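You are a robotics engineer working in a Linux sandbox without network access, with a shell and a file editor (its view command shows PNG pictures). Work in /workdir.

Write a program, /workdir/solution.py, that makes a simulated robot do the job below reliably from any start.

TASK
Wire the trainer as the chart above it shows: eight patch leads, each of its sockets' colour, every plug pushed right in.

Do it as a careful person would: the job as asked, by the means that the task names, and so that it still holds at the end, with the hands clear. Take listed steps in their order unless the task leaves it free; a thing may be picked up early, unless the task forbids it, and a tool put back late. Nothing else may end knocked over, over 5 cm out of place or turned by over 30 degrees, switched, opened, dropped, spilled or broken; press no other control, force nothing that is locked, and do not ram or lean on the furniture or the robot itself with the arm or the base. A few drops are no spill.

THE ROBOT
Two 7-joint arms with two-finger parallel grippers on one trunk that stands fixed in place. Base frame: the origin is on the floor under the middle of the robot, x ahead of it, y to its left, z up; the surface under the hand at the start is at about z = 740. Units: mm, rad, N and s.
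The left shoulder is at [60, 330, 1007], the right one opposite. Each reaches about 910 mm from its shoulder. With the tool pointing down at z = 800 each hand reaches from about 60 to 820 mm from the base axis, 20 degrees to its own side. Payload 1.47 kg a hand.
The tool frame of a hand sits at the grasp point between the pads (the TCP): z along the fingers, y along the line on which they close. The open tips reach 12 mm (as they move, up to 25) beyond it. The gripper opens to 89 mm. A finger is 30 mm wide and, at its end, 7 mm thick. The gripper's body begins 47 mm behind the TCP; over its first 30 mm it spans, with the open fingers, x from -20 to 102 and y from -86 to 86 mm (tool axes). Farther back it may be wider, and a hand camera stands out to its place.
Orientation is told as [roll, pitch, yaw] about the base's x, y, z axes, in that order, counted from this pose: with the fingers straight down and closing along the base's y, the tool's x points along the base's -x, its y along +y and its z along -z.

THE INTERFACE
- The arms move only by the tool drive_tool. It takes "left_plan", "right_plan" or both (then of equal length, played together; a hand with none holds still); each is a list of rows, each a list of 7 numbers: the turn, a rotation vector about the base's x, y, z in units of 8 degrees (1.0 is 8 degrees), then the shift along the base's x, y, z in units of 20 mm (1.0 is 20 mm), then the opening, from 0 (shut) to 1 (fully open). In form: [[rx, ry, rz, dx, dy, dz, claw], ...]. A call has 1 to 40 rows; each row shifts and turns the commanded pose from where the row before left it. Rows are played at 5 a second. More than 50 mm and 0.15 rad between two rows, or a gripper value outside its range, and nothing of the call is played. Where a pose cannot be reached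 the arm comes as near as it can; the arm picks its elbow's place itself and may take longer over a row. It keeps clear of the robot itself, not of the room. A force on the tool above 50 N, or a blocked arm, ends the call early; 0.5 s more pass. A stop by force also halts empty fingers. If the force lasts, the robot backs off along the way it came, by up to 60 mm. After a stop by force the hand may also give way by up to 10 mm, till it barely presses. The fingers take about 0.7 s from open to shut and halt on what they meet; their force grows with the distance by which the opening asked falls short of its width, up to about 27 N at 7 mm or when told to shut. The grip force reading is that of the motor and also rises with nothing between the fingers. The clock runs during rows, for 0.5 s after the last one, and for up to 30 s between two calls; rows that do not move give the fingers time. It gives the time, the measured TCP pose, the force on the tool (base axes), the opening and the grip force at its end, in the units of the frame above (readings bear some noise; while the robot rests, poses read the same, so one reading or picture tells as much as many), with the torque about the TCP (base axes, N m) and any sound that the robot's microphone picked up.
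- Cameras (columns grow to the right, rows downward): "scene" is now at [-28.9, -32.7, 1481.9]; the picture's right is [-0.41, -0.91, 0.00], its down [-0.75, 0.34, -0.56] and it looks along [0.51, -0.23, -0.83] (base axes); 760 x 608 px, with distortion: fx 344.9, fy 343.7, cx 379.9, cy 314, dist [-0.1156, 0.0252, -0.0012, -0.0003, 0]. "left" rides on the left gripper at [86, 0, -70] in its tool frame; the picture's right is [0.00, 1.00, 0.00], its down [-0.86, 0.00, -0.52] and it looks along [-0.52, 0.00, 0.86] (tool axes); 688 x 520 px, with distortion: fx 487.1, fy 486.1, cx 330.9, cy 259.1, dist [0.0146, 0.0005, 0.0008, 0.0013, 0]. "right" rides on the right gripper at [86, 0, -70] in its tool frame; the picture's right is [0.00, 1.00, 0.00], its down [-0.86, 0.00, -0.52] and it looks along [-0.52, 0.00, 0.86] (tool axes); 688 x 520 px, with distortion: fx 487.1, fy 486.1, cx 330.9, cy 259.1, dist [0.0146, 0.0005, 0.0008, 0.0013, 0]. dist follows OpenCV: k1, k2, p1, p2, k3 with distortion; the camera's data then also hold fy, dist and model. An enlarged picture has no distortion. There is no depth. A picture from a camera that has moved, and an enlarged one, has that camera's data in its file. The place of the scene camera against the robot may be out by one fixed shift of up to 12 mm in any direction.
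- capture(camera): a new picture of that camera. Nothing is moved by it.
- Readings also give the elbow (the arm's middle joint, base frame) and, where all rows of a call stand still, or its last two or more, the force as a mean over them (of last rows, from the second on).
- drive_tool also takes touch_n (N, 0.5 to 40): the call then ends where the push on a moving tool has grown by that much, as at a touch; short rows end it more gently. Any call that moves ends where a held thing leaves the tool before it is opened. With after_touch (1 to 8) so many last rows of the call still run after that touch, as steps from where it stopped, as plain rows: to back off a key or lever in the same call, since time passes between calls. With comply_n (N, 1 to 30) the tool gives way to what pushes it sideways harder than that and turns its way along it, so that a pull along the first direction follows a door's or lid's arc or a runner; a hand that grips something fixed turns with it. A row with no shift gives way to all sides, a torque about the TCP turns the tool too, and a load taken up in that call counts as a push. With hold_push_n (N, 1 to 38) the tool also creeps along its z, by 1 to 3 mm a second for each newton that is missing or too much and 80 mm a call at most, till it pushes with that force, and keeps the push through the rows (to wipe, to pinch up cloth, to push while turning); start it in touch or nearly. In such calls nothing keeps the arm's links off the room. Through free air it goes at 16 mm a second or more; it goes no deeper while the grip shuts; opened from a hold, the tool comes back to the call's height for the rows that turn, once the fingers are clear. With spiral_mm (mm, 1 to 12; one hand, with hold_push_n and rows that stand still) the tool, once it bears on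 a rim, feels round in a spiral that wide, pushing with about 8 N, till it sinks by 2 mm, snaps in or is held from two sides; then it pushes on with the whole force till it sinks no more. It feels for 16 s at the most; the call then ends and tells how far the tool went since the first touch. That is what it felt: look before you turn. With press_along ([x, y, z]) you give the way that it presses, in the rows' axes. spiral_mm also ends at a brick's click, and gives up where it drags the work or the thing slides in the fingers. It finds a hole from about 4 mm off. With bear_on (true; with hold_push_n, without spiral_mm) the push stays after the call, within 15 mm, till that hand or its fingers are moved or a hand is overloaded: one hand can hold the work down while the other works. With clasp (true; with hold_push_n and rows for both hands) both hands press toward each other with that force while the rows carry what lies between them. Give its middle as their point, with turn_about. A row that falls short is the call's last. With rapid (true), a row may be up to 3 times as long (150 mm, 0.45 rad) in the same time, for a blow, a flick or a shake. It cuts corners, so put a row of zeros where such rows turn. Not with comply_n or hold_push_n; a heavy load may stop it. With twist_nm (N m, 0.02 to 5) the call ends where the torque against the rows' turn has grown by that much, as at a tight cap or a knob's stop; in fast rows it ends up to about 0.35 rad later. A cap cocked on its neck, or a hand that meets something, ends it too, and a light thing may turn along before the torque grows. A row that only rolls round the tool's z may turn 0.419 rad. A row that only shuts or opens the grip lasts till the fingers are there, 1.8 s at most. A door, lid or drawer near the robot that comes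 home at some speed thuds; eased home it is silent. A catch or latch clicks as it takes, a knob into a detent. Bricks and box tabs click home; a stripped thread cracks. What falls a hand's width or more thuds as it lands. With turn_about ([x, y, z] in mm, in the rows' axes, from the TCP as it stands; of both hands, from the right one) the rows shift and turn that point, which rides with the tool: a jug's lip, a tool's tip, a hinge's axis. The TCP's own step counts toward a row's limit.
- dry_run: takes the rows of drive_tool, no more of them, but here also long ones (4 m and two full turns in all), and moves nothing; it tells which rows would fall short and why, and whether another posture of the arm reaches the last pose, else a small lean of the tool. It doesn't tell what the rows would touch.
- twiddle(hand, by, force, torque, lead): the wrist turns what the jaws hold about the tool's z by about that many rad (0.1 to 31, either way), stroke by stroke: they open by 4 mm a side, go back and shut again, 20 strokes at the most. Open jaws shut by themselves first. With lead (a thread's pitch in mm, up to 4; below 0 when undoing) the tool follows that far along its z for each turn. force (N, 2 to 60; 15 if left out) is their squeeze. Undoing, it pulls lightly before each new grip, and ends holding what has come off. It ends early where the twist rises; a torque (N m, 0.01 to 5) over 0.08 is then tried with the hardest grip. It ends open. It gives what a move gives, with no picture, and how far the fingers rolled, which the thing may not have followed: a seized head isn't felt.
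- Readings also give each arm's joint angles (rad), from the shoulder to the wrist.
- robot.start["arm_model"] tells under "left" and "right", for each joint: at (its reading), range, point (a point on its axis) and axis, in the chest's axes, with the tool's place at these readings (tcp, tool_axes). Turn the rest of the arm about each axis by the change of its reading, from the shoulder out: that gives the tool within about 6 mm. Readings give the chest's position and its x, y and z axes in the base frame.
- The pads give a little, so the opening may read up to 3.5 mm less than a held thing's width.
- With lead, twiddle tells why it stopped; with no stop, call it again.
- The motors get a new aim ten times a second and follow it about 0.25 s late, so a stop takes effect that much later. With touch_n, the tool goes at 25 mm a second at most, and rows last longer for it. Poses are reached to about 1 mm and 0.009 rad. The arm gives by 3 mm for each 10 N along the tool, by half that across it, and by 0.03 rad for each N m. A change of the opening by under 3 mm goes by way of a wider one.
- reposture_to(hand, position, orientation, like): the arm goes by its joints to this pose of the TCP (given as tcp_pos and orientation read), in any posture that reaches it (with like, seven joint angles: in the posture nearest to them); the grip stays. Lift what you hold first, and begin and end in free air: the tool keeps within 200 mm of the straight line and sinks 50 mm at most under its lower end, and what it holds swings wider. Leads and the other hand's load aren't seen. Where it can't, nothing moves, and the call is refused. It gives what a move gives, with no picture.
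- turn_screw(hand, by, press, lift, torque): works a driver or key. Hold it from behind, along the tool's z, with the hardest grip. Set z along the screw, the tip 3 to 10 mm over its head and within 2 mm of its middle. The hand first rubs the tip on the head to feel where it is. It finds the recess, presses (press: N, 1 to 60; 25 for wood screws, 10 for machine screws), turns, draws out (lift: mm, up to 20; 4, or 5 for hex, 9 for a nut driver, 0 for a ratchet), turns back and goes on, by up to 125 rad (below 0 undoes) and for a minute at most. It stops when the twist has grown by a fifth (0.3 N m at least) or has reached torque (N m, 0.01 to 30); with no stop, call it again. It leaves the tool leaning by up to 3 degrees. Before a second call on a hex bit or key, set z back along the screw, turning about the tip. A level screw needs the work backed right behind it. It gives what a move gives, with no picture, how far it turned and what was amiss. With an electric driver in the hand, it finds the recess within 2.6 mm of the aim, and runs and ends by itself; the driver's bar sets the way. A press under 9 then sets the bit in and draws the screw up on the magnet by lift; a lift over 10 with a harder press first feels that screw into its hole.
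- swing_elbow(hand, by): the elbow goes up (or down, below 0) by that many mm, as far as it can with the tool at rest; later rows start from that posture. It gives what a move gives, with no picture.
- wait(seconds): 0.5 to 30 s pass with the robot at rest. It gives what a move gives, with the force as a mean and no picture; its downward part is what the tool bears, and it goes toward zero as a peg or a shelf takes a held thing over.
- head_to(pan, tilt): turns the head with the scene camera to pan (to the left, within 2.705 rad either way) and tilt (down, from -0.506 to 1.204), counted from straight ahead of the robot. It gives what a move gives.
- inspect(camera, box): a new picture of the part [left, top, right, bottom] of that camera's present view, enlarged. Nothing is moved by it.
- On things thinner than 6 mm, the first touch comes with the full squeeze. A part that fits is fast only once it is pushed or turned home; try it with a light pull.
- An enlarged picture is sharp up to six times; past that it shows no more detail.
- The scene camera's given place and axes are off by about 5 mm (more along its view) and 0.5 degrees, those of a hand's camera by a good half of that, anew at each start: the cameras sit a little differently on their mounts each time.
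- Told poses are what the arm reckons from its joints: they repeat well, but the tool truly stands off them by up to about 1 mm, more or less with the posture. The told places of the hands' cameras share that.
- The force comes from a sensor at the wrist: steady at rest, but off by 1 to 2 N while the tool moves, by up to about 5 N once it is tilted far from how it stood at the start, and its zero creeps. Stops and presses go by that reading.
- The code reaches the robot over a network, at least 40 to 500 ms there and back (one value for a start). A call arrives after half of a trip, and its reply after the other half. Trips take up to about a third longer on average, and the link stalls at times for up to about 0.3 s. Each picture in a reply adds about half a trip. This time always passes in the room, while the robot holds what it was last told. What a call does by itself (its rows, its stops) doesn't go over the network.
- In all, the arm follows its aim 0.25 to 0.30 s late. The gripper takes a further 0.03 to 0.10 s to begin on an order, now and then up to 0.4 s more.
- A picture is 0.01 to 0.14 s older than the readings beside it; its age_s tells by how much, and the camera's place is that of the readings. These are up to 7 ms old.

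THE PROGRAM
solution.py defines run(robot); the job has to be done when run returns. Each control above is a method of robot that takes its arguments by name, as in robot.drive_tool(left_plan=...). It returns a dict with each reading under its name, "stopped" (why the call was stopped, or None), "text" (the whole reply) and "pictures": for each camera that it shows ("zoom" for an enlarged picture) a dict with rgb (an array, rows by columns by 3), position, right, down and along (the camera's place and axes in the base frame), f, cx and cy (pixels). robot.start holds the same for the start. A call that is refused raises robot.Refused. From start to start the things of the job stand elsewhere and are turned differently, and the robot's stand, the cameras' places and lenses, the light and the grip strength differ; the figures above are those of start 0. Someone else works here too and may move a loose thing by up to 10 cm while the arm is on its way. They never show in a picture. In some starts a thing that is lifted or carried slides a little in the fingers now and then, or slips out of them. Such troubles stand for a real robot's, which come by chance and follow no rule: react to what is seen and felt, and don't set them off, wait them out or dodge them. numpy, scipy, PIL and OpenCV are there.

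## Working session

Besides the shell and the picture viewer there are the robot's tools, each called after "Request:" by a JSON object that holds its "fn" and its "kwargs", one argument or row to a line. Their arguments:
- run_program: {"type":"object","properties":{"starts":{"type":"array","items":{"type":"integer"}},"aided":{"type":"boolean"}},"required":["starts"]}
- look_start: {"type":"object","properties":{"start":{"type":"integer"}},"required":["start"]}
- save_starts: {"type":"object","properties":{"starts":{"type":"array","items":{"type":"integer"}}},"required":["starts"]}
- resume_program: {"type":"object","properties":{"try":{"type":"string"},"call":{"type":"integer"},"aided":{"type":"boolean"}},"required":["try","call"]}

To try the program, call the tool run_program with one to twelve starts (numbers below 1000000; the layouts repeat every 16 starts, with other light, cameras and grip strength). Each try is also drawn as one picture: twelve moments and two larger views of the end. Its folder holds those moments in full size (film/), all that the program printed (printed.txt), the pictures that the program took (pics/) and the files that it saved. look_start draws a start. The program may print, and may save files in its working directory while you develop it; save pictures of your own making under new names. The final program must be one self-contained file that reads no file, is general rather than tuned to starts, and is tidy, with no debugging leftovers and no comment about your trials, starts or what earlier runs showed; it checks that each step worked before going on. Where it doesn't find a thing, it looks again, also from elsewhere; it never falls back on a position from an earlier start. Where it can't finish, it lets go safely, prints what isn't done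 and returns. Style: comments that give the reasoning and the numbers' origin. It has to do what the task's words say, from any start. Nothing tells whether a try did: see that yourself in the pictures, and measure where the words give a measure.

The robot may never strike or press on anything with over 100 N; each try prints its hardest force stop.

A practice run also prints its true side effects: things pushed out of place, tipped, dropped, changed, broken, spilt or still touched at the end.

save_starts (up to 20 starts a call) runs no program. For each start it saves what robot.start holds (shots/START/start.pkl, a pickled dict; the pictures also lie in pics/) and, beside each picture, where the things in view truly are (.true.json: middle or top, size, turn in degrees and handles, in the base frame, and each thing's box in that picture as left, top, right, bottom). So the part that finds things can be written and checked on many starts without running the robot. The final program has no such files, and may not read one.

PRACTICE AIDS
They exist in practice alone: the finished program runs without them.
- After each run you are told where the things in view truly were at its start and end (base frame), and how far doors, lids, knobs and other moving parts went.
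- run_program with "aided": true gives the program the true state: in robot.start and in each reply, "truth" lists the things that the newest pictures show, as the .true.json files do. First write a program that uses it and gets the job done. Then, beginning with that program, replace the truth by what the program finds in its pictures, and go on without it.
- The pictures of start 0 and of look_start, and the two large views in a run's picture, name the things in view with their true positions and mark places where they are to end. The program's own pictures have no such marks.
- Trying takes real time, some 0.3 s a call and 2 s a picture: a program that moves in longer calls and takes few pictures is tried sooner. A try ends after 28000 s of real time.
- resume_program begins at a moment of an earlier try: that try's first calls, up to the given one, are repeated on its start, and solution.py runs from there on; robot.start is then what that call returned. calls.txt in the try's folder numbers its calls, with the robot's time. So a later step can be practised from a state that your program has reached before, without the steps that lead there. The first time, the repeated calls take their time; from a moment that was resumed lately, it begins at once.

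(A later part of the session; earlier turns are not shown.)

```bash
cd /workdir; cat src/60_job.py | head -480
```

```text
# How a lead is handled on the way to its first socket: the arm's plan, the poses that lift the lead,
# carry it over and lay its free plug down, and that plug as it is to lie.
Laying = namedtuple("Laying", "cost plan lift over lay free")


class Lead:
    """One line of the chart."""

    def __init__(self, upper, lower, colour):
        self.upper, self.lower, self.colour = upper, lower, colour
        # Once finished, it hangs in a loop over these lower sockets, and a plug put in there
        # afterwards would pinch its cord. So it waits for them with one plug on the bench.
        self.span = set(range(min(lower, upper + 8), max(lower, upper + 8) + 1))
        self.free = None        # its plug on the bench, as last seen or as it was laid
        self.setbacks = 0


class Job:
    """Each lead is lifted by one plug, which goes into the lower socket; on the way there its other
    plug is laid in front of the trainer, from where it is later taken to the upper socket. So one
    hand is enough for a lead, and the two take turns."""

    def __init__(self, robot):
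        self.rig = Rig(robot)
        self.litter = Litter()
        self.colours, self.leads = [None] * 16, []
        self.plugged = set()        # sockets that have their plug
        self.begun = []             # leads in the order in which they were laid out
        self.failed = []            # (plug as it lay, grip) of each try to take one that failed
        self.missed = []            # ways into sockets that failed
        self.tried = []             # places to which plugs have been moved
        self.grip, self.held = USUAL, None      # the last grip, and its plug in the tool's axes
        self.near = {}              # hand: the bench frame as its camera last saw it from close by
        self.trouble = None         # the last setback

    @property
    def bench(self):
        return self.rig.bench

    def anchor(self, lead):
        """The socket of a lead that has just one plug in, else None."""
        ends = self.plugged & {lead.upper, lead.lower}
        return ends.pop() if len(ends) == 1 else None

    def waiting(self, colour=None):
        return [lead for lead in self.begun if self.anchor(lead) is not None and colour in (None, lead.colour)]

    def owned(self, plug):
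        return any(plug.matches(lead.free) for lead in self.waiting())

    def set_plugged(self, sockets):
        """A cord arcs out of its plug, and a finished lead's loop stands about 85 mm off the face."""
        self.plugged = sockets
        spheres = [(SOCKETS[s] + 60 * FACE_N, 40) for s in sockets] + [
            ((SOCKETS[lead.upper] + SOCKETS[lead.lower]) / 2 + [-85, 0, 25], 60)
            for lead in self.leads if {lead.upper, lead.lower} <= sockets]
        self.rig.cords = np.array([[*self.bench.point(centre), radius] for centre, radius in spheres]).reshape(-1, 4)

    # ---- finding the trainer and reading the chart ----

    def wide_views(self):
        """Pictures in which to seek the trainer, from more and more places."""
        rig = self.rig
        view = View(rig.robot.start["pictures"]["scene"])
        middle = [*view.size * 0.25, *view.size * 0.75]
        yield view
        yield rig.zoom(middle)
        for hand in HANDS:
            yield rig.look(hand)
        for hand in HANDS:
            # The hands start high over the bench, and may be what hides it.
            rig.drive(hand, [shifted(rig.pose(hand), [-30, 130 * SIDE[hand], 20])])
            yield rig.look(hand)
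        yield rig.zoom(middle)
        for tilt in (0.9, 0.6):
            for pan in (0.0, 0.45, -0.45, 0.9, -0.9):
                rig.call("head_to", pan=pan, tilt=tilt)
                yield rig.zoom(middle)

    def note_colours(self, view, bench):
        self.colours = [new or old for old, new in zip(self.colours, socket_colours(view, bench))]

    def find_bench(self):
        """Find the trainer roughly, then to a millimetre with a hand's camera."""
        rig = self.rig
        rough = next((b for b in (find_trainer(v, BENCH_Z) for v in self.wide_views()) if b), None)
        if rough is None:
            raise Setback("the trainer isn't in sight")
        rig.bench = Bench([*rough.origin[:2], BENCH_Z], rough.yaw)
        first = HANDS[int(rough.origin[1] < 0)]
        for (distance, aside), hand in itertools.product(((420, 30), (470, 70)), (first, OTHER[first])):
            self.begin(hand)
            view = rig.look_at(hand, self.bench.point([-60, aside * SIDE[hand], 50]), distance, (30, 15, 45), 40)
            bench = view and find_trainer(view, BENCH_Z)
            if bench:
                self.note_colours(view, bench)
                rig.bench = refit_bench(bench, [(view, ring_pixels(view, bench, self.colours))])
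                self.litter.note(view, self.bench, ())
                DEV_log("bench", self.bench.origin, np.degrees(self.bench.yaw))  # DEV
                return
        raise Setback("no hand's camera could make out the sockets")

    def scene_view(self, corners):
        """An enlarged picture of these bench-frame points, with the head turned to them."""
        rig, corners = self.rig, self.bench.point(corners)
        way = corners.mean(0) - View(rig.robot.start["pictures"]["scene"]).eye
        rig.call("head_to", pan=float(np.arctan2(way[1], way[0])),
                 tilt=float(min(1.2, np.arctan2(-way[2], np.hypot(*way[:2])))))
        view = View(rig.picture("scene"))
        uv = view.project(corners)
        return rig.zoom([*np.maximum(uv.min(0) - 8, 0), *np.minimum(uv.max(0) + 8, view.size)])

    def learn_chart(self):
        for hand in HANDS:
            self.park(hand)
        corners = [(x, y, z) for x, z in ((BOX_FRONT, 20), (BENCH_BACK, 440)) for y in (-CHART_SIDE, CHART_SIDE)]
        for hand in (None,) + HANDS:
            if hand is None:
                view = self.scene_view(corners)
                # The scene camera's place is too uncertain to go by the bench frame of the hands.
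                bench = find_trainer(view, BENCH_Z) or self.bench
            else:
                self.begin(hand)
                view = self.rig.look_at(hand, self.bench.point(CHART_FOOT + 90 * CHART_UP), 500, (60, 50, 70))
                bench = self.bench
            if view:
                self.note_colours(view, bench)
                self.leads = [Lead(upper, lower, self.colours[lower]) for upper, lower in read_chart(view, bench, self.colours)]
                if self.leads:
                    return
        raise Setback("the chart can't be read")

    # ---- taking turns ----

    def park(self, hand):
        """Put a hand high up at its own side, out of the other one's way and out of the picture."""
        if hand not in self.rig.parked and self.rig.reach(hand, [
                ((self.bench.point([x, y * SIDE[hand], 350]), TOOL_DOWN), (560 - y) / 80 + abs(x + 150) / 150)
                for x in (-60, -150, -260) for y in (560, 490, 420)]):
            self.rig.parked.add(hand)

    def begin(self, hand):
        self.park(OTHER[hand])
        self.rig.parked.discard(hand)

    def hands(self, y=0.0):
        """The hands, the better one first for work at this y of the bench frame: near the middle
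        that which is out, else that of the side."""
        return sorted(HANDS, key=lambda hand: 200 * (hand in self.rig.parked) - y * SIDE[hand])

    def go(self, hand, poses, speed=150.0, **options):
        """Drive through the poses, and make sure that the tool got there."""
        rig = self.rig
        if not rig.drive(hand, poses, speed, **options):
            raise Setback("the %s hand was stopped: %s" % (hand, rig.now["stopped"]))
        position, axes = rig.pose(hand)
        if np.linalg.norm(position - poses[-1][0]) > 6 or angle_between(axes, poses[-1][1]) > 0.06:
            raise Setback("the %s hand fell short of its pose" % hand)

    def holding(self, hand):
        """A plug's 13 mm read as about 12 between the pads."""
        return self.rig.claw[hand] == 0 and self.rig.width(hand) > 9

    def check_hold(self, hand):
        if not self.holding(hand):
            raise Setback("the %s plug slipped out of the fingers" % self.held.colour)

    # ---- plugs on the bench ----

    def survey(self, spot, distance=440, **options):
        """Look at a part of the bench. Returns the picture and the plugs that lie there."""
        view = None
        for hand in self.hands(spot[1]):
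            if view is None:
                self.begin(hand)
                view = self.rig.look_at(hand, self.bench.point([*spot, 0]), distance, **options)
        found = self.litter.note(view, self.bench, self.plugged) if view else []
        DEV_log("survey", np.round(spot), " ".join("%s(%d,%d) %.2f c%d/%d" % (p.colour[0], *self.bench.local(p.face)[:2], p.outline, *crowding(p)) for p in found))  # DEV
        return view, found

    def hand_room(self, pose):
        """How far the gripper's body and camera stay from the plugs that are in, and their cords' first stretch."""
        centres, radii = map(np.array, zip(*Arm.HAND_BALLS[:-2]))
        plugs = self.bench.point(SOCKETS[list(self.plugged), None] + np.outer([20, 40, 60], FACE_N)).reshape(-1, 1, 3)
        return (np.linalg.norm(pose[0] + centres @ pose[1].T - plugs, axis=2) - radii).min(initial=np.inf)

    def failures(self, plug, grip=None):
        """How often it has failed to take a plug as it lies now, by this grip or by any."""
        return sum(plug.matches(other, 8) and (grip is None or grip[:3] == tried[:3]) for other, tried in self.failed)

    def grips(self, plug, for_socket=True):
        """The grips that have room round a lying plug, as (cost, grip), best first. For a socket it has
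        to sit in the fingers as usual. Just to move it any grip will do, and an upright one keeps
        the camera well off the cord."""
        slants, twists, behinds = (([SLANT], [0], [GRIP_BEHIND]) if for_socket else
                                   ((90, 75, 105, 60, 120), (0, -18, 18, -35, 35, 180, 162, 198), (GRIP_BEHIND, 8, -2, 28)))
        found = []
        for slant, twist in itertools.product(slants, twists):
            options = []
            for behind, opening in itertools.product(behinds, (OPEN, NARROW)):
                grip = Grip(slant, twist, behind)
                # Turned by a degree, the 30 mm of a pad need 0.6 mm more room for the plug.
                grip = grip._replace(opening=opening + 0.6 * abs(skew(grip)))
                cords, high = crowding(plug, grip)
                if high < 8 and bite(grip) > 9 and not self.failures(plug, grip):
                    options.append((cords / 12 + (opening < OPEN) / 2 + abs(slant - slants[0]) / 30 + abs(skew(grip)) / 12
                                    + (twist > 90) + 2 * askew(grip) + abs(behind - GRIP_BEHIND) / 25 + self.under_loops(plug.at(behind)), grip))
            found += sorted(options)[:1]
        return sorted(o for o in found if o[0] < 7 or not for_socket)

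    def under_loops(self, point):
        """A cost for fingers that come down where the loops of finished leads may hang over the bench."""
        x, y, _ = self.bench.local(point)
        near = any({lead.upper, lead.lower} <= self.plugged and abs(y - SOCKETS[[lead.upper, lead.lower], 1].mean()) < 90
                   for lead in self.leads)
        return near * np.clip((x + 170) / 20, 0, 2.5)

    def plan_taking(self, hand, plug, grip, onward=()):
        """A plan from over a lying plug, round it, and on through further poses."""
        grasp = grasp_pose(plug, self.bench, grip)
        if min(self.hand_room(shifted(grasp, height * UP)) for height in (0, 35, 70)) < 12:
            return Plan.none(hand)
        return self.rig.plan(hand, [hover_pose(grasp), shifted(grasp, 75 * UP), grasp, *onward])

    def look_closely(self, hand, plug):
        """A lying plug as seen from just over it. Its own cord may stand up between it and the camera;
        a step to the side then uncovers it."""
        rig, hover, sightings = self.rig, self.rig.aim[hand], []
        for aside in (0, 14, -14):
            if aside:
                self.go(hand, [shifted(hover, aside * hover[1][:, 1] + 10 * UP)], 80)
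            view = rig.look(hand)
            sightings += [p for p in lying_plugs(view, self.bench, self.plugged, [plug.colour]) if p.matches(plug)]
            DEV_log("close look", [((p.face - plug.face)[:2].round(1).tolist(), round(p.outline, 2)) for p in sightings])  # DEV
            if any(p.outline > 0.6 for p in sightings):
                break
        if not sightings and coloured(view, plug, [plug.colour]) < 0.9:
            raise Setback("the %s plug isn't where it was" % plug.colour)
        return max(sightings, key=lambda p: p.outline, default=plug)

    def take(self, plug, grip, plan, cord=False):
        """Pick up a lying plug, or a stretch of cord, till it is clear of the bench."""
        rig, hand = self.rig, plan.hand
        self.begin(hand)
        self.failed.append((plug, grip))
        DEV_log("take", hand, plug.colour, self.bench.local(plug.face), plug.pin, grip, crowding(plug, grip), plan.cost)  # DEV
        if abs(rig.claw[hand] * FULL_OPEN - grip.opening) > 1:
            rig.grip(hand, grip.opening)
        if not rig.travel(hand, plan.first, plan.costs):
            raise Setback("no way to the %s plug" % plug.colour)
        grasp = grasp_pose(plug if cord else self.look_closely(hand, plug), self.bench, grip)
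        # Straight down, so that the camera doesn't shove the plug along by its cord, and by feel,
        # since a finger may get into a hanging loop.
        self.go(hand, [shifted(grasp, 75 * UP)], 110)
        if not rig.drive(hand, [shifted(grasp, 8 * UP)], 25, touch_n=4.0) and rig.pose(hand)[0][2] - grasp[0][2] > 9:
            raise Setback("the fingers came down on something")
        self.close_on(hand, plug.colour, grip, grasp, cord)
        self.failed.pop()

    def close_on(self, hand, colour, grip, grasp, cord=False):
        """From just over the bench: feel for it, shut the fingers and lift what they hold clear of it."""
        rig = self.rig
        rig.drive(hand, [shifted(grasp, -5 * UP)], 15, touch_n=2.0)
        DEV_log("touch", rig.pose(hand)[0] - grasp[0])  # DEV
        if rig.pose(hand)[0][2] - grasp[0][2] > 5.5:
            raise Setback("the fingers came down on something")
        rig.look(hand)  # DEV
        rig.grip(hand, 0)
        # On a plug's cone they would close further, and on a plug and a cord less far.
        if not (1 < rig.width(hand) < 5.5 if cord else 11.2 < rig.width(hand) < 14):
            rig.grip(hand, grip.opening)
            raise Setback("the fingers didn't close on the %s lead alone" % colour)
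        self.grip, self.held = grip, usual_hold(colour, grip)
        self.go(hand, [shifted(grasp, 25 * UP)], 80)

    def put_down(self, hand, grasp):
        """Lower the held plug from just over this pose, let it go and back off."""
        rig = self.rig
        rig.drive(hand, [shifted(grasp, -3 * UP)], 20, touch_n=2.0)
        rig.grip(hand, min(OPEN, self.grip.opening))
        self.go(hand, [shifted(rig.aim[hand], 60 * UP), hover_pose(grasp)], 120)

    def change_grip(self, hand, place):
        """Lower the held plug from just over its place, and take it anew by the usual grip. The fingers
        stay close round it meanwhile, since a cord with a kink would spring it round."""
        rig, bench, before = self.rig, self.bench, grasp_pose(place, self.bench, squared(self.grip))
        rig.drive(hand, [shifted(before, -3 * UP)], 20, touch_n=2.0)
        rig.grip(hand, CAGE)
        self.go(hand, [shifted(rig.aim[hand], 3 * UP)], 30)
        # It may still slide along itself.
        slid = [(p.face - place.face) @ place.pin for p in lying_plugs(rig.look(hand), bench, self.plugged, [place.colour])
                if p.matches(place, 20) and abs((p.face - place.face) @ np.cross(UP, place.pin)) < 6]
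        DEV_log("change grip", np.round(slid, 1), rig.pose(hand)[0] - before[0])  # DEV
        grasp = grasp_pose(Plug(None, place.at(-min(slid, key=abs, default=0)), place.pin), bench)
        self.go(hand, [shifted(grasp, (rig.aim[hand][0][2] - before[0][2] + 1) * UP)], 40)
        self.close_on(hand, place.colour, USUAL, grasp)

    def carry(self, hand, plug, poses):
        """Carry a plug that has just been taken, and feel for its cord. If that is caught, or plugged
        in after all, the plug is put back. A lead weighs next to nothing, and a socket holds 10 N."""
        rig, passed = self.rig, [self.rig.aim[hand], *poses]
        try:
            self.go(hand, poses, 125, touch_n=6.0)
        except Setback:
            if self.holding(hand):
                self.failed += [(plug, self.grip)] * 2
                leg = np.argmin([min(np.linalg.norm(p[0] - rig.aim[hand][0]) + 100 * angle_between(p[1], rig.aim[hand][1])
                                     for p in line_of_poses(a, b, 3)) for a, b in zip(passed, passed[1:])])
                self.go(hand, passed[leg::-1], 80, touch_n=15.0)
                self.put_down(hand, shifted(passed[0], -25 * UP))
            raise

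    def lanes(self, lead, socket, litter):
        """Where a lead's free plug may be laid while the other is in this socket, as (cost, plug),
        best first: on bare bench in front of the trainer and along it, pointing away from the socket."""
        bench, room, same, options = self.bench, litter.room(), litter.room([lead.colour]), {}
        kin = np.array([other.free.face for other in self.waiting(lead.colour) if other is not lead]).reshape(-1, 3)
        plugs = np.array([p.at(GRIP_BEHIND) for p in litter.plugs]).reshape(-1, 3)
        # A lead that has to wait lies farthest out, on no other lead, and away from the sockets that it waits for.
        waits = np.sign(sum(lead.lower - s for s in lead.span - self.plugged))
        for x, toward, lean, far in itertools.product((-150, -165, -180, -195), (1, -1), (0, 15), (70, 100, 130, 160)):
            pin = turn(UP, toward * lean) @ [0, toward, 0]
            tail = np.array([x, SOCKETS[socket, 1] + toward * far, BODY_R])
            plug = Plug(lead.colour, bench.point(tail + PLUG_LEN * pin), bench.way(pin))
            body, dragged = (litter.index(bench, plug.at(np.arange(a, b, 8))) for a, b in ((-16, 70), (-PIN_LEN - DRAG, -16)))
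            line = lead_line(bench, socket, plug)
            on_others = max(0, 15 - room[litter.index(bench, line)].min()) / 10 + (nearest(plugs, line) < 25).sum()
            cost = (max(0, 42 - room[body].min()) / 5 + max(0, 20 - room[dragged].min()) / 12
                    + max(0, 60 - same[body].min()) / 30 + np.maximum(0, 100 - nearest(kin, plug.face[None])).sum() / 25
                    + max(0, 60 - self.hand_room(grasp_pose(plug, bench))) / 15
                    + max(0, BENCH_FRONT + 50 - (tail + (PLUG_LEN + PIN_LEN + DRAG) * pin)[0]) / 12
                    # At 205 mm from tail to tail the cord has too little slack to curl up behind the plug.
                    + abs(np.linalg.norm(tail - SOCKETS[socket] - PLUG_LEN * FACE_N) - 205) / 22
                    + self.under_loops(plug.at(GRIP_BEHIND))
                    + 0.8 * (far < 160)     # it may land 25 mm nearer, where the camera has no room
                    + ((x + 195) / 40 + 1.6 * on_others + 1.5 * (toward == waits) if waits else abs(x + 175) / 60 + 0.4 * on_others))
            options.setdefault((toward, far, x < -170), []).append((cost, plug))
        # Of lanes that are much the same to the arm, only the best is kept.
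        return sorted((min(alike, key=lambda o: o[0]) for alike in options.values()), key=lambda o: o[0])

    def berths(self, colour, socket, litter, fars=(130, 145, 160, 175, 190)):
        """Where the free plug of the lead in a socket may be set down by hand, as (cost, plug): much as
        in a lane, but it needs no more room than the fingers do."""
        bench, room, options = self.bench, litter.room(), {}
        for x, toward, lean, far in itertools.product(range(-150, -226, -15), (1, -1), (0, 15, 30), fars):
            pin = turn(UP, toward * lean) @ [0, toward, 0]
            tail = np.array([x, SOCKETS[socket, 1] + toward * far, BODY_R])
            plug = Plug(colour, bench.point(tail + PLUG_LEN * pin), bench.way(pin))
            stretch, edge = np.linalg.norm(tail - SOCKETS[socket] - PLUG_LEN * FACE_N), bench.local(plug.face)[0] - BENCH_FRONT
            if stretch < 232 and edge > 25:
                cost = (max(0, 30 - room[litter.index(bench, plug.at(np.arange(-16, 50, 6)))].min()) / 3
                        + max(0, 50 - self.hand_room(grasp_pose(plug, bench))) / 12 + self.under_loops(plug.at(GRIP_BEHIND))
                        + np.clip(55 - camera_room(bench, plug, socket), 0, 30) / 15
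                        + min(abs(stretch - 210), 50) / 25 + max(0, 60 - edge) / 20 + lean / 60)
                options.setdefault((toward, far < 165, x < -180, lean), []).append((cost, plug))
        return [min(alike, key=lambda o: o[0]) for alike in options.values()]

    def places(self, plug):
        """Where a loose plug may be moved to, as (cost, plug): beside or in front of the trainer,
        clear of other leads and pointing toward the middle."""
        bench, room, found = self.bench, self.litter.room(), []
        for x, y, swing in itertools.product(range(-190, -60, 30), range(-375, 400, 30), (0, -20, 20, -45, 45, -90, 90, 135, -135, 180)):
            place = Plug(plug.colour, bench.point([x, y, BODY_R]), turn(UP, swing) @ plug.pin)
            away = np.linalg.norm(place.face - plug.face)
            if (x < -125 or abs(y) > 230) and 80 < away < 400 and bench.local(place.at(PLUG_LEN))[0] > BENCH_FRONT + 40:
                clear = room[self.litter.index(bench, place.at(np.arange(-10, 50, 10)))].min()
                found.append((away / 120 + max(0, 40 - clear) / 5 + 2 * (1 + bench.way([0, np.sign(y), 0]) @ place.pin), place))
        return found

    def least_turned(self, places, pin):
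        """The places in order for a plug that now points along `pin`. Those that it has been laid at
        before, to no avail, come last."""
        return [p for _, p in sorted(places, key=lambda o: o[0] + abs(np.radians(swing(self.bench, pin, o[1].pin)))
                                     + 3 * sum(o[1].matches(p, 40) for p in self.tried))]

    def moves(self, plug, places, usable, hands, to_change=False):
        """Ways to take a plug by any grip that reaches it, and bring it to one of the places at which
        usable(place) holds: (place, grip, poses, plan), the better ones first."""
        grips = [grip for _, grip in self.grips(plug, False)
                 if self.failures(plug) < 5 and not (to_change and (grip.twist > 90 or askew(grip)))]
        takes = [take for hand in hands for take in itertools.islice(
            ((hand, grip) for grip in grips if self.plan_taking(hand, plug, grip).cost < 7), 4)]
        places = filter(usable, self.least_turned(places, plug.pin)[:24]) if takes else ()
        for place, (hand, grip) in ((p, t) for p in itertools.islice(places, 5) for t in takes):
            poses = moving_poses(self.bench, plug, grip, place)
            plan = self.plan_taking(hand, plug, grip, poses)
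            if plan.cost < 7:
                yield place, grip, poses, plan

    def move_plug(self, plug, places, usable):
        """Lay a plug at the best of the usable places. Returns it as it was laid, or None if there is no way."""
        for place, grip, poses, plan in self.moves(plug, places, usable, self.hands(self.bench.local(plug.face)[1])):
            DEV_log("move plug", plug.colour, self.bench.local(plug.face), "to", self.bench.local(place.face), place.pin, tuple(grip), plan.cost)  # DEV
            self.tried.append(place)
            self.take(plug, grip, plan)
            self.carry(plan.hand, plug, poses)
            self.put_down(plan.hand, shifted(poses[-1], -16 * UP))
            return place
        return None

    def pull_cord(self, end, near, places):
        """Where a plug can't be gripped or isn't in sight: pinch the cord that runs on from the plug
        `end`, near a point, lift it and lay it along one of the places. Returns that place, or None."""
        rig, bench = self.rig, self.bench
        spot = np.maximum(bench.local((near + end.face) / 2)[:2], [-110, -np.inf])
        view = self.survey(spot)[0]
        stretches = bare_cords(view, bench, self.plugged, end.colour, near) if view else []
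        stretches = ([s for s, tied in zip(stretches, tied_to(view, end, stretches)) if tied]
                     or [s for s in stretches if max(bench.local([s.face, near])[:, 0]) < BENCH_FRONT + 35])
        # Upright fingers pinch best. Leaning ones do it with their corner, 12 mm from their middle.
        pinches = sorted(((k / 2 + abs(slant - 90) / 15 + abs(twist) / 25, stretch.turned(twist + flip, 0),
                           Grip(slant, 0, 12 * np.sign(slant - 90)))
                          for k, stretch in enumerate(stretches[:6]) for slant in (90, 75, 105, 60, 120)
                          for twist in (0, -25, 25, -50, 50) for flip in (0, 180) if slant != 90 or abs(twist) < 50),
                         key=lambda o: o[0])
        for hand, (_, stretch, grip) in itertools.product(self.hands(spot[1]), pinches):
            if self.failures(stretch) or self.plan_taking(hand, stretch, grip).cost > 7:
                continue
            grasp, length = grasp_pose(stretch, bench, grip), min(np.linalg.norm(stretch.face - near) + 30, 150)
            for place in self.least_turned(places, near - stretch.face)[:6]:
                # The plug hangs, touches down with its pin and falls over as the hand draws back.
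                onward = [shifted(grasp, (point - stretch.face) * [1, 1, 0] + height * UP) for point, height in (
                    (stretch.face, 60), (place.at(-PIN_LEN), length + 15), (place.at(length - PIN_LEN), 30))]
                plan = self.plan_taking(hand, stretch, grip, onward)
                if plan.cost < 7:
                    DEV_log("pull cord", end.colour, bench.local(stretch.face), "to", bench.local(place.face), place.pin, tuple(grip), plan.cost)  # DEV
                    self.tried.append(place)
                    self.take(stretch, grip, plan, cord=True)
                    rig.drive(hand, onward, 125, touch_n=4.0)
                    rig.grip(hand, OPEN)
                    return place
        return None

    def set_aside(self, hand, lead):
        """Lay the held plug on the bench, in front of the trainer."""
        rig, bench, anchor = self.rig, self.bench, self.anchor(lead)
        pose = rig.pose(hand)
        rise = READY - bench.local(pose[0])[2]
        if rise > 20:
            self.go(hand, [shifted(pose, rise * UP)], 25, touch_n=6.0)
        berths = self.berths(lead.colour, lead.lower if anchor is None else anchor, self.litter)
        for place in self.least_turned(berths, pose[1] @ self.held.pin + 2 * pose[1][:, 2]):
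            target = grasp_pose(place, bench, squared(self.grip))
            plan = rig.plan(hand, [shifted(target, 130 * UP), shifted(target, 16 * UP)])
            root = place.face if anchor is None else self.tail(anchor)
            if plan.cost < 9 and np.isfinite(rig.swivel_costs(rig.joints(hand)[None], plan, root)).any():
                lead.free = place
                rig.swivel(plan, root)
                self.go(hand, [shifted(target, 16 * UP)], 25, touch_n=6.0)
                self.put_down(hand, target)
                return
        raise Setback("the %s hand can't lay its plug flat" % hand)

    def let_go(self, hand, lead):
        """Where the hand can't be turned to lay its plug flat, it lets go as low as it gets."""
        rig, bench = self.rig, self.bench
        x, _, z = bench.local(rig.pose(hand)[0])
        clear = shifted(rig.aim[hand], bench.way([min(0, -170 - x), 0, max(0, 180 - z)]))
        rig.drive(hand, [clear], 25, touch_n=6.0)
        rig.drive(hand, [shifted(rig.aim[hand], -bench.local(clear[0])[2] * UP)], 25, touch_n=3.0)
        lead.free = Plug(lead.colour, rig.pose(hand)[0], clear[1] @ self.held.pin)
        rig.grip(hand, OPEN)

    # ---- sockets ----

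    def way_in(self, socket, hand):
        """The best way for a hand into a socket, between the plugs already there, or None. It comes
        to the lower row from the side, and to the upper one from half above."""
        held, options = usual_hold(None), []
        for azimuth in (90, 80, 70, 55, 47, 40, 33, 25, 15, 0, -20, -38, -55, -70, -80):
            way = WayIn(self.bench, hand, socket, azimuth * SIDE[hand])
            fingers, body = way.room(self.plugged - {socket}), self.hand_room(way.pose(held, -PIN_LEN))
            misses = sum((w.socket, w.hand) == (socket, hand) and abs(w.azimuth - way.azimuth) < 12 for w in self.missed)
            if fingers > (2.5 if socket < 8 else -1):
                way.cost = (abs(abs(azimuth) - (35 if socket < 8 else 80)) / 20 + 3 * (azimuth < 0) + misses
                            + max(0, 8 - fingers) / 4 + max(0, 12 - body) / 3)
                options.append(way)
        best = None
        for way in sorted(options, key=lambda w: w.cost):
            if way.cost < (best.cost if best else 12):
```

```bash
cd /workdir; sed -n 480,910p src/60_job.py
```

```text
            if way.cost < (best.cost if best else 12):
                way.plan = self.rig.plan(hand, [way.entry(), *way.in_and_out(held)], keep=30)
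                way.cost += way.plan.cost
                best = way if way.cost < (best.cost if best else 12) else best
        DEV_log("way in", socket, hand, best and (round(best.cost, 1), best.azimuth))  # DEV
        return best

    def ways_in(self, socket):
        ways = [way for way in (self.way_in(socket, hand) for hand in HANDS) if way]
        if not ways:
            raise Setback("neither hand can get at socket %d" % socket)
        return sorted(ways, key=lambda way: way.cost)

    def line_up(self, way):
        """From the standoff, measure the socket and how the plug sits in the fingers."""
        rig, hand = self.rig, way.hand
        bench, held = self.near.get(hand, self.bench), None
        free = [s for s in range(16) if s not in self.plugged and np.linalg.norm(SOCKETS[s] - SOCKETS[way.socket]) < 130]
        # The lead's own cord may hide the socket; a step to the side uncovers it.
        for aside in (0, 13, -13):
            self.go(hand, [way.standoff(self.held, aside)], 80)
            self.check_hold(hand)
            view = rig.look(hand)
            held = held or gripped_plug(view, rig.pose(hand), usual_hold(self.held.colour))
            rings = ring_pixels(view, bench, self.colours, free)
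            if rings:
                bench = self.near[hand] = refit_bench(bench, [(view, rings)], free_yaw=False)
            way.hole = bench.point(SOCKETS[way.socket])
            if way.socket in rings:
                way.hole = view.on_plane(rings[way.socket], way.hole, way.out)[0]
            DEV_log("rings", list(rings), "bench", bench.origin - self.bench.origin, "hole", way.hole - bench.point(SOCKETS[way.socket]))  # DEV
            if held and (way.socket in rings or len(rings) > 3):
                break
        self.held = held if held and abs(slant_of(held) - SLANT) < 15 else usual_hold(self.held.colour)

    def tip(self, way):
        """The held pin's tip from the socket's mouth: how deep in, how far back, how far aside."""
        position, axes = self.rig.pose(way.hand)
        return np.array([-way.out, way.back, way.aside]) @ (position + axes @ self.held.at(-PIN_LEN) - way.hole)

    def probe(self, way, hops):
        """Feel for the socket at each of the offsets in turn. Returns the one at which the pin went in.
        The pin is lifted between tries, since sliding it over the face turns the plug in the fingers."""
        rig, hand, clear = self.rig, way.hand, 9.0
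        for hop in hops:
            self.go(hand, [way.pose(self.held, clear, *hop)], 60)
            before = self.tip(way)  # DEV
            # A pin that misses stops dead at the face; one that is in slides on with 2 to 3 N.
            rig.drive(hand, [way.pose(self.held, -9, *hop)], 9, touch_n=6.0)
            DEV_log("probe", hop, "from", before, "to", self.tip(way), "F", np.array([-way.out, way.back, way.aside]) @ rig.force(hand))  # DEV
            self.check_hold(hand)
            if self.tip(way)[0] > 5:
                return hop
            clear = 4.5 - self.tip(way)[0]
            self.go(hand, [way.pose(self.held, clear, *hop)], 40)
        return None

    def push(self, way, hop, zero):
        """Push the plug on in steps, till it has snapped in and bears well over the 10 N that this takes,
        or bears 24 N, or the fingers have slid along it till their corners meet the face, 6 mm on.
        Returns whether they have. The arm yields sideways under the load, which would wedge the pin,
        so each step takes back what it has yielded; much of that gets a step of its own."""
        rig, hand = self.rig, way.hand
        tip = self.tip(way)
        aim = np.r_[tip[0], hop]
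        for _ in range(10):
            off = np.clip(hop - tip[1:], -2, 2)
            aim += np.r_[4 * (np.linalg.norm(off) < 1.6), 0.8 * off]
            if not rig.drive(hand, [way.pose(self.held, -aim[0], *aim[1:])], 12):
                break
            tip, load = self.tip(way), (rig.force(hand) - zero) @ way.out
            DEV_log("stage", "snap" in rig.sounds, aim, tip, "F", np.array([-way.out, way.back, way.aside]) @ (rig.force(hand) - zero))  # DEV
            if load > (14 if "snap" in rig.sounds else 24) or tip[0] > PIN_LEN + 4.3:
                break
        rig.drive(hand, [way.pose(self.held, -self.tip(way)[0], *hop)], 25)
        DEV_log("push", "snap" in rig.sounds, self.tip(way), "F", np.array([-way.out, way.back, way.aside]) @ (rig.force(hand) - zero))  # DEV
        return tip[0] > PIN_LEN + 4.3

    def seat(self, way, hop, zero):
        """Push a plug whose pin has found the socket right in, and let go. Where the fingers slide on
        it, they take a fresh hold further back."""
        rig, hand = self.rig, way.hand
        for count in range(5):
            on_face, snapped = self.push(way, hop, zero), "snap" in rig.sounds
            if on_face and not snapped and count == 0:
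                break       # the pin may be beside the socket, so the plug mustn't be let go
            rig.grip(hand, RELEASE)
            DEV_truth(self, way)  # DEV
            if snapped and (not on_face or count > 0):
                return
            self.go(hand, [way.pose(self.held, -min(self.tip(way)[0], PIN_LEN - 1), *hop)], 20)
            rig.grip(hand, 0)
            self.check_hold(hand)
        raise Setback("the %s plug didn't snap into socket %d" % (self.held.colour, way.socket))

    def plug_in(self, way):
        # The socket takes a pin from a little under 2 mm off.
        for hops in ([(1.8, 0), (-1.8, 0), (0, 1.8), (0, -1.8)], [(2.2, 2.2), (-2.2, -2.2), (2.2, -2.2), (-2.2, 2.2)]):
            self.line_up(way)
            self.rig.sounds, zero = self.rig.sounds.replace("snap", ""), self.rig.force(way.hand)
            hop = self.probe(way, [(0, 0)] + hops)
            if hop:
                return self.seat(way, hop, zero)
        raise Setback("the pin didn't go into socket %d" % way.socket)

    def insert(self, way):
        """From the entry: put the held plug right in and let go, or else bring it back there."""
        rig, hand = self.rig, way.hand
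        try:
            self.plug_in(way)
        except Setback:
            self.missed.append(way)
            if self.holding(hand):
                self.go(hand, [way.pose(self.held, 12), way.standoff(self.held), way.entry()], 60)
            raise
        self.set_plugged(self.plugged | {way.socket})
        seen, clear = way.way_out(rig.aim[hand])
        self.go(hand, [seen], 90)
        rig.look(hand)  # DEV
        self.go(hand, [clear], 130, opening=OPEN)

    def check_sockets(self):
        """Look down on the trainer, and strike off the sockets that have lost their plug: those whose
        place is bare from each of two sides."""
        rig, lost, seen = self.rig, set(self.plugged), set()
        rig.sounds = ""
        for aside in (40, -40):
            for hand in self.hands() if lost else ():
                self.begin(hand)
                # The fingers hide what lies beyond the middle of the picture.
                view = rig.look_at(hand, self.bench.point([50, aside, FACE_Z]), 400, (15, 25, 5))
                if view:
                    fingers, plugs = hull_mask(view, view.fingers), {s: seated_plug(self.bench, s) for s in lost}
                    DEV_log("sockets", " ".join("%d:%.2f" % (s, coloured(view, p, COLOURS)) for s, p in plugs.items()))  # DEV
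                    shown = {s for s, p in plugs.items() if view.shows(p.at(25), 10) and not view.sample(fingers, p.rims()[None]).any()}
                    lost -= {s for s in shown if coloured(view, plugs[s], COLOURS) > 0.45}
                    seen |= shown
                    break
        self.set_plugged(self.plugged - (lost & seen))

    # ---- a lead's first end ----

    def plan_lead(self, lead, plug, way, seconds):
        """Plan to lift a lead by this lying plug, lay the other one where it can be taken to the
        second socket, and go into the first. Returns the best Laying, or None."""
        bench, best = self.bench, None
        # Lifted from over it, the other plug leaves the bench without a swing; but the reach may be too short for that.
        mate = (self.litter.joined(bench, plug)[1] + [plug])[0]
        for inward in (0, 70, 140):
            lift = lifting_poses(bench, plug, mate.face - bench.way([inward, 0, 0]))
            plan = self.plan_taking(way.hand, plug, USUAL, lift) if lift else Plan.none(way.hand)
            if plan.cost < 6:
                break
        else:
            return None
        # The hanging plug is lower than the trainer and its cords, so it goes round the corner.
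        x = bench.local(plan.pose[0])[0]
        round_corner = [shifted(plan.pose, bench.way([-150 - x, 0, 0]))] if x > -110 else []
        plan = self.rig.extend(plan, round_corner)
        for cost, free in self.lanes(lead, way.socket, self.litter.without(bench, plug)):
            if best and cost > best.cost - 0.5 or plan.cost == np.inf:
                break
            # If it can't be taken from there by the usual grip, it will cost a change of grip.
            cost += min(6, *(self.plan_carrying(free, second, way.socket).cost + (second.hand != way.hand)
                             for second in seconds)) / 3
            # The plug is headed halfway between the wall and the way it will point in the socket, if it
            # can be: from there the hand swivels to the socket without putting a curl in the cord.
            for heading in HEADINGS:
                pin = bench.way(turn(UP, -np.sign(way.azimuth) * heading)[:, 0])
                lay = laying_poses(bench, free, pin) + [hanging_pose(bench, way.ready(free), pin, READY)]
                whole = self.rig.link(self.rig.extend(plan, lay), way.plan, free.at(PLUG_LEN))
                if whole.cost < 9 and (best is None or cost + whole.cost / 2 < best.cost):
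                    best = Laying(cost + whole.cost / 2, whole, lift, round_corner + lay[:1], lay[1:], free)
                if whole.cost < 2:
                    break
        return best

    def loose_plugs(self, lead):
        """The plugs of a lead's colour that belong to no plugged lead, in one part of the bench after
        another. The side of its socket comes first."""
        # The fingers hide what lies beyond the middle of a picture, so each search is from other places.
        side, (dx, dy) = np.sign(SOCKETS[lead.lower, 1]), self.rig.rng.uniform(-45, 45, 2) * (lead.setbacks > 0)
        spots = [(x + dx, (y + dy) * side) for x, y in ((-40, 290), (130, 330), (-150, 330), (-130, 0), (30, 520), (-110, -230), (100, -330))]
        if lead.free:       # a lead was on its way to the socket
            spots.insert(0, (-140, (SOCKETS[lead.lower, 1] + self.bench.local(lead.free.face)[1]) / 2))
        for spot in spots:
            found = self.survey(spot)[1]
            for other in self.waiting(lead.colour):
                if not any(other.free.matches(p) for p in self.litter.plugs):
                    self.find_free_plug(other)
            found = [p for p in found if p.colour == lead.colour and p.outline > 0.55 and not self.owned(p)]
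            if found:
                yield sorted(found, key=self.awkwardness)

    def awkwardness(self, plug):
        """A lead whose other plug is free too lies on top. Those near the sockets go first, as that
        clears the strip where free plugs are laid."""
        x, y = self.bench.local(plug.face)[:2]
        return (6 * (1 - plug.outline) + 2 * self.failures(plug) + abs(y) / 200 + max(0, x + 100) / 100
                + sum(min(crowding(mate)[0], 60) / 25 for mate in self.litter.joined(self.bench, plug)[1][:1]))

    def choose_laying(self, lead, plugs, ways, seconds):
        """The best way to begin a lead by one of these plugs, as (plug, grip, way in, Laying), or None."""
        best = (np.inf, None)
        options = [(self.awkwardness(plug) + cost + way.cost / 2, plug, grip, way)
                   for plug in plugs if self.failures(plug) < 3 for cost, grip in self.grips(plug) for way in ways]
        for cost, plug, grip, way in sorted(options, key=lambda o: o[0]):
            laying = cost < best[0] - 1.5 and self.plan_lead(lead, plug, way, seconds)
            if laying and cost + laying.cost / 2 < best[0]:
                best = (cost + laying.cost / 2, (plug, grip, way, laying))
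        return best[1]

    def bring_out(self, plugs, usable):
        """None of these plugs can be taken as it lies: move one to a place at which it can, else to any."""
        return (any(self.move_plug(plug, self.places(plug), test) for test in (usable, bool) for plug in plugs)
                or any(self.pull_cord(plug, plug.face, self.places(plug)) for plug in plugs))

    def first_end(self, lead):
        ways, seconds = self.ways_in(lead.lower), self.ways_in(lead.upper)
        for found in self.loose_plugs(lead):
            choice = self.choose_laying(lead, found, ways, seconds)
            if choice:
                break
            if self.bring_out(found, lambda place: any(self.plan_lead(lead, place, way, seconds) for way in ways)):
                raise Setback("a lead had to be moved first")
        else:
            raise Setback("no %s lead could be taken" % lead.colour)
        plug, grip, way, laying = choice
        DEV_log("lay", self.bench.local(plug.face), round(laying.cost, 1), self.bench.local(laying.free.face), laying.free.pin, "heading", laying.lay[0][1] @ usual_hold(None).pin)  # DEV
        self.take(plug, grip, laying.plan)
        self.carry(way.hand, plug, laying.lift)
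        self.litter, lead.free = self.litter.without(self.bench, plug), laying.free
        self.begun = [other for other in self.begun if other is not lead] + [lead]
        self.go(way.hand, laying.over, 150, gently=True)
        self.go(way.hand, laying.lay, 110)
        self.litter.add(self.bench, laying.free)
        self.rig.swivel(way.plan, laying.free.at(PLUG_LEN))
        self.insert(way)
        # Before anything else is laid beside it, it is noted where the free plug came to lie.
        if self.next_lead() is not lead:
            self.find_free_plug(lead)

    # ---- a lead's second end ----

    def find_free_plug(self, lead):
        """Note where the free plug of a lead with one plug in lies. False if it isn't found.

        Other plugs of its colour may lie near it. It is one that wasn't known as a loose lead's, to
        which the colour runs on from the socket, and near where it should be. Waiting leads of the
        same colour claim their own plugs by the same signs."""
        bench, loose = self.bench, [p for p in self.litter.plugs if not self.owned(p)]

        def doubts(owner, view, found):
            seated = seated_plug(bench, self.anchor(owner), lead.colour)
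            return [min(150, np.linalg.norm(p.face - owner.free.face)) + 100 * (1 - p.outline)
                    + [0, 70, 1000][any(p.matches(q) for q in loose) + (not tied)]
                    + 1000 * (np.linalg.norm(p.at(PLUG_LEN) - seated.at(PLUG_LEN)) > CORD_LEN + 10)
                    for p, tied in zip(found, tied_to(view, seated, found))]

        socket = SOCKETS[self.anchor(lead)]
        middle = (socket + PLUG_LEN * FACE_N + 2 * bench.local(lead.free.face))[:2] / 3
        best = (300, None)
        for spot, distance, tilts in ((middle, 350, (10, 25)), (middle, 440, (30, 15)),
                                      ((-110, socket[1] + 90), 470, (10, 25)), ((-110, socket[1] - 90), 470, (10, 25))):
            view, found = self.survey(spot, distance, tilts=tilts)
            found = [p for p in found if p.colour == lead.colour and p.outline > 0.5]
            if found:
                owners = self.waiting(lead.colour)
                table = np.array([doubts(owner, view, found) for owner in owners])
                table = np.where(table < [[300 if owner is lead else 150] for owner in owners], table, 300)
                DEV_log("free plug doubts", [o.lower for o in owners], table.round().tolist())  # DEV
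                for i, j in zip(*linear_sum_assignment(table)):
                    DEV_log("free plug", owners[i].lower, bench.local(found[j].face), found[j].pin, "expected", bench.local(owners[i].free.face), owners[i].free.pin)  # DEV
                    if table[i, j] < 150:
                        owners[i].free = found[j]
                    if owners[i] is lead and table[i, j] < best[0]:
                        best = (table[i, j], found[j])
            # A doubtful plug is accepted only when all pictures have shown no better one.
            if best[0] < 150:
                break
        lead.free = best[1] or lead.free
        return best[1] is not None

    def tail(self, socket):
        return seated_plug(self.bench, socket).at(PLUG_LEN)

    def carrying_poses(self, plug, way):
        return [shifted(grasp_pose(plug, self.bench), 40 * UP), hanging_pose(self.bench, way.ready(plug), plug.pin, READY)]

    def plan_carrying(self, plug, way, anchor):
        """A plan for taking the free plug of the lead in socket `anchor` to another socket."""
        if camera_room(self.bench, plug, anchor) < 25:
            return Plan.none(way.hand)
        plan = self.plan_taking(way.hand, plug, USUAL, self.carrying_poses(plug, way))
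        return self.rig.link(plan, way.plan, self.tail(anchor))

    def take_as_it_lies(self, plug, ways, anchor):
        """Take a free plug by the usual grip. Returns it and its way in, or None if there is no room for that."""
        best = (np.inf, None)
        options = [(cost + way.cost / 2 + (way.hand in self.rig.parked) / 2, grip, way)
                   for cost, grip in self.grips(plug) for way in ways if cost < 4 and not self.failures(plug)]
        for cost, grip, way in sorted(options, key=lambda o: o[0]):
            plan = self.plan_carrying(plug, way, anchor) if cost < best[0] - 0.5 else Plan.none(way.hand)
            if plan.cost < 9 and cost + plan.cost / 2 < best[0]:
                best = (cost + plan.cost / 2, (grip, way, plan))
        if best[1]:
            grip, way, plan = best[1]
            self.take(plug, grip, plan)
            return plug, way
        return None

    def take_by_berth(self, lead, ways, berths):
        """Take a free plug by any grip, and change to the usual one at a berth. Returns the plug as it lay
        there and its way in, or None if there is no way."""
        rig, plug, anchor = self.rig, lead.free, self.anchor(lead)
        for way in sorted(ways, key=lambda way: way.cost + (way.hand in rig.parked)):
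            for place, grip, poses, plan in self.moves(plug, berths, lambda place: self.plan_carrying(
                    place, way, anchor).cost < 6, [way.hand], to_change=True):
                onward = [grasp_pose(place, self.bench), *self.carrying_poses(place, way)]
                plan = rig.link(rig.extend(plan, onward), way.plan, self.tail(anchor))
                if plan.cost < 9:
                    DEV_log("berth", plug.colour, self.bench.local(plug.face), plug.pin, "to", self.bench.local(place.face), place.pin, tuple(grip), plan.cost)  # DEV
                    self.tried.append(place)
                    self.take(plug, grip, plan)
                    self.carry(way.hand, plug, poses)
                    self.litter, lead.free = self.litter.without(self.bench, plug, 0), place
                    self.change_grip(way.hand, place)
                    return place, way
        return None

    def second_end(self, lead):
        anchor, bench = self.anchor(lead), self.bench
        found = self.find_free_plug(lead)
        plug, ways = lead.free, self.ways_in(lead.upper + lead.lower - anchor)
        rest = self.litter.without(bench, plug, 0)
        berths = self.berths(lead.colour, anchor, rest)
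        taken = found and (self.take_as_it_lies(plug, ways, anchor) or self.take_by_berth(lead, ways, berths))
        if not taken:
            place = found and self.move_plug(plug, berths, lambda place: any(
                self.plan_carrying(place, way, anchor).cost < 6 for way in ways))
            # A plug that isn't in sight most likely hangs over the bench's edge. Held by its cord,
            # a plug can be laid only near its socket.
            near = plug.face if found else bench.point([BENCH_FRONT - 120, SOCKETS[anchor, 1], 0])
            place = place or self.pull_cord(seated_plug(bench, anchor, lead.colour), near, self.berths(lead.colour, anchor, rest, (30, 55)))
            if place:
                self.litter, lead.free = rest, place
            else:
                lead.setbacks += 2      # nothing has changed, so there is little hope in looking again
            raise Setback("the free %s plug couldn't be taken as it lay" % lead.colour)
        plug, way = taken
        self.carry(way.hand, plug, self.carrying_poses(plug, way))
        self.litter = rest
        self.rig.swivel(way.plan, self.tail(anchor))
        self.insert(way)

    # ---- the whole job ----

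    def next_lead(self):
        """Each hand fills its half of the lower row from the middle outward, so that it always comes
        in over empty sockets. A lead is finished as soon as its loop will cover no empty socket
        and no other lead lies on it."""
        todo = [lead for lead in self.leads if not {lead.upper, lead.lower} <= self.plugged and lead.setbacks < PATIENCE]
        waiting = [lead for lead in reversed(self.waiting()) if lead in todo]
        fresh = sorted((lead for lead in todo if lead not in waiting),
                       key=lambda lead: (SOCKETS[lead.lower, 1] > 0, abs(SOCKETS[lead.lower, 1])))
        lines = [lead_line(self.bench, self.anchor(lead), lead.free) for lead in waiting]
        ready = [lead for k, lead in enumerate(waiting) if not any(other.lower in lead.span for other in fresh)
                 and all(nearest(lines[k], later).min() > 15 for later in lines[:k])]
        return (ready + fresh + [None])[0]

    def get_clear(self, lead):
        """After a setback: put down what is held, and take the fingers out of the leads."""
        rig = self.rig
        for hand in set(HANDS) - rig.parked:
            for step in (self.set_aside, self.let_go):
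                if self.holding(hand):
                    self.attempt(step, hand, lead, tidy=False)
            if rig.claw[hand] == 0:
                rig.grip(hand, RELEASE)
            pose = rig.pose(hand)
            if self.bench and self.bench.gap(pose[0]) < 70:
                back = shifted(pose, -55 * pose[1][:, 2] + 10 * UP)
                rig.drive(hand, [back], 60)
                rig.drive(hand, [shifted(back, 50 * UP)], 80)

    def attempt(self, step, *args, tidy=True):
        """Do a step. False after a setback."""
        try:
            step(*args)
            return True
        except Exception as setback:
            DEV_log("SETBACK", setback if isinstance(setback, Setback) else "BUG " + __import__("traceback").format_exc())  # DEV
            self.trouble = setback
            if tidy:
                self.attempt(self.get_clear, *(args or [None]), tidy=False)
            return False

    def wire(self):
        while self.next_lead():
            lead = self.next_lead()
            DEV_log("=== lead", lead.upper, lead.lower, self.anchor(lead))  # DEV
            lead.setbacks += not self.attempt(self.first_end if self.anchor(lead) is None else self.second_end, lead)
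            DEV_shot(self)  # DEV
            # A plug that is pulled out pops.
            if "pop" in self.rig.sounds or not self.next_lead():
                self.attempt(self.check_sockets)

    def run(self):
        if all(any(self.attempt(step) for _ in range(3)) for step in (self.find_bench, self.learn_chart)):
            # The right hand works first, and may lay a plug on the left: see what lies there.
            self.attempt(self.survey, (-80, 230), tidy=False)
            self.wire()
        for hand in HANDS if self.bench else ():
            any(self.attempt(self.park, hand, tidy=False) for _ in range(2))
        DEV_shot(self)  # DEV
        empty = sorted(set(range(16)) - self.plugged)
        if empty:
            print("Not done: no plug in " + ", ".join("%s socket %d" % (("upper", "lower")[s // 8], s % 8 + 1) for s in empty)
                  + " (counted from the left). Last trouble: %s." % self.trouble)
        else:
            print("All eight leads are in.")


def run(robot):
    Job(robot).run()
```

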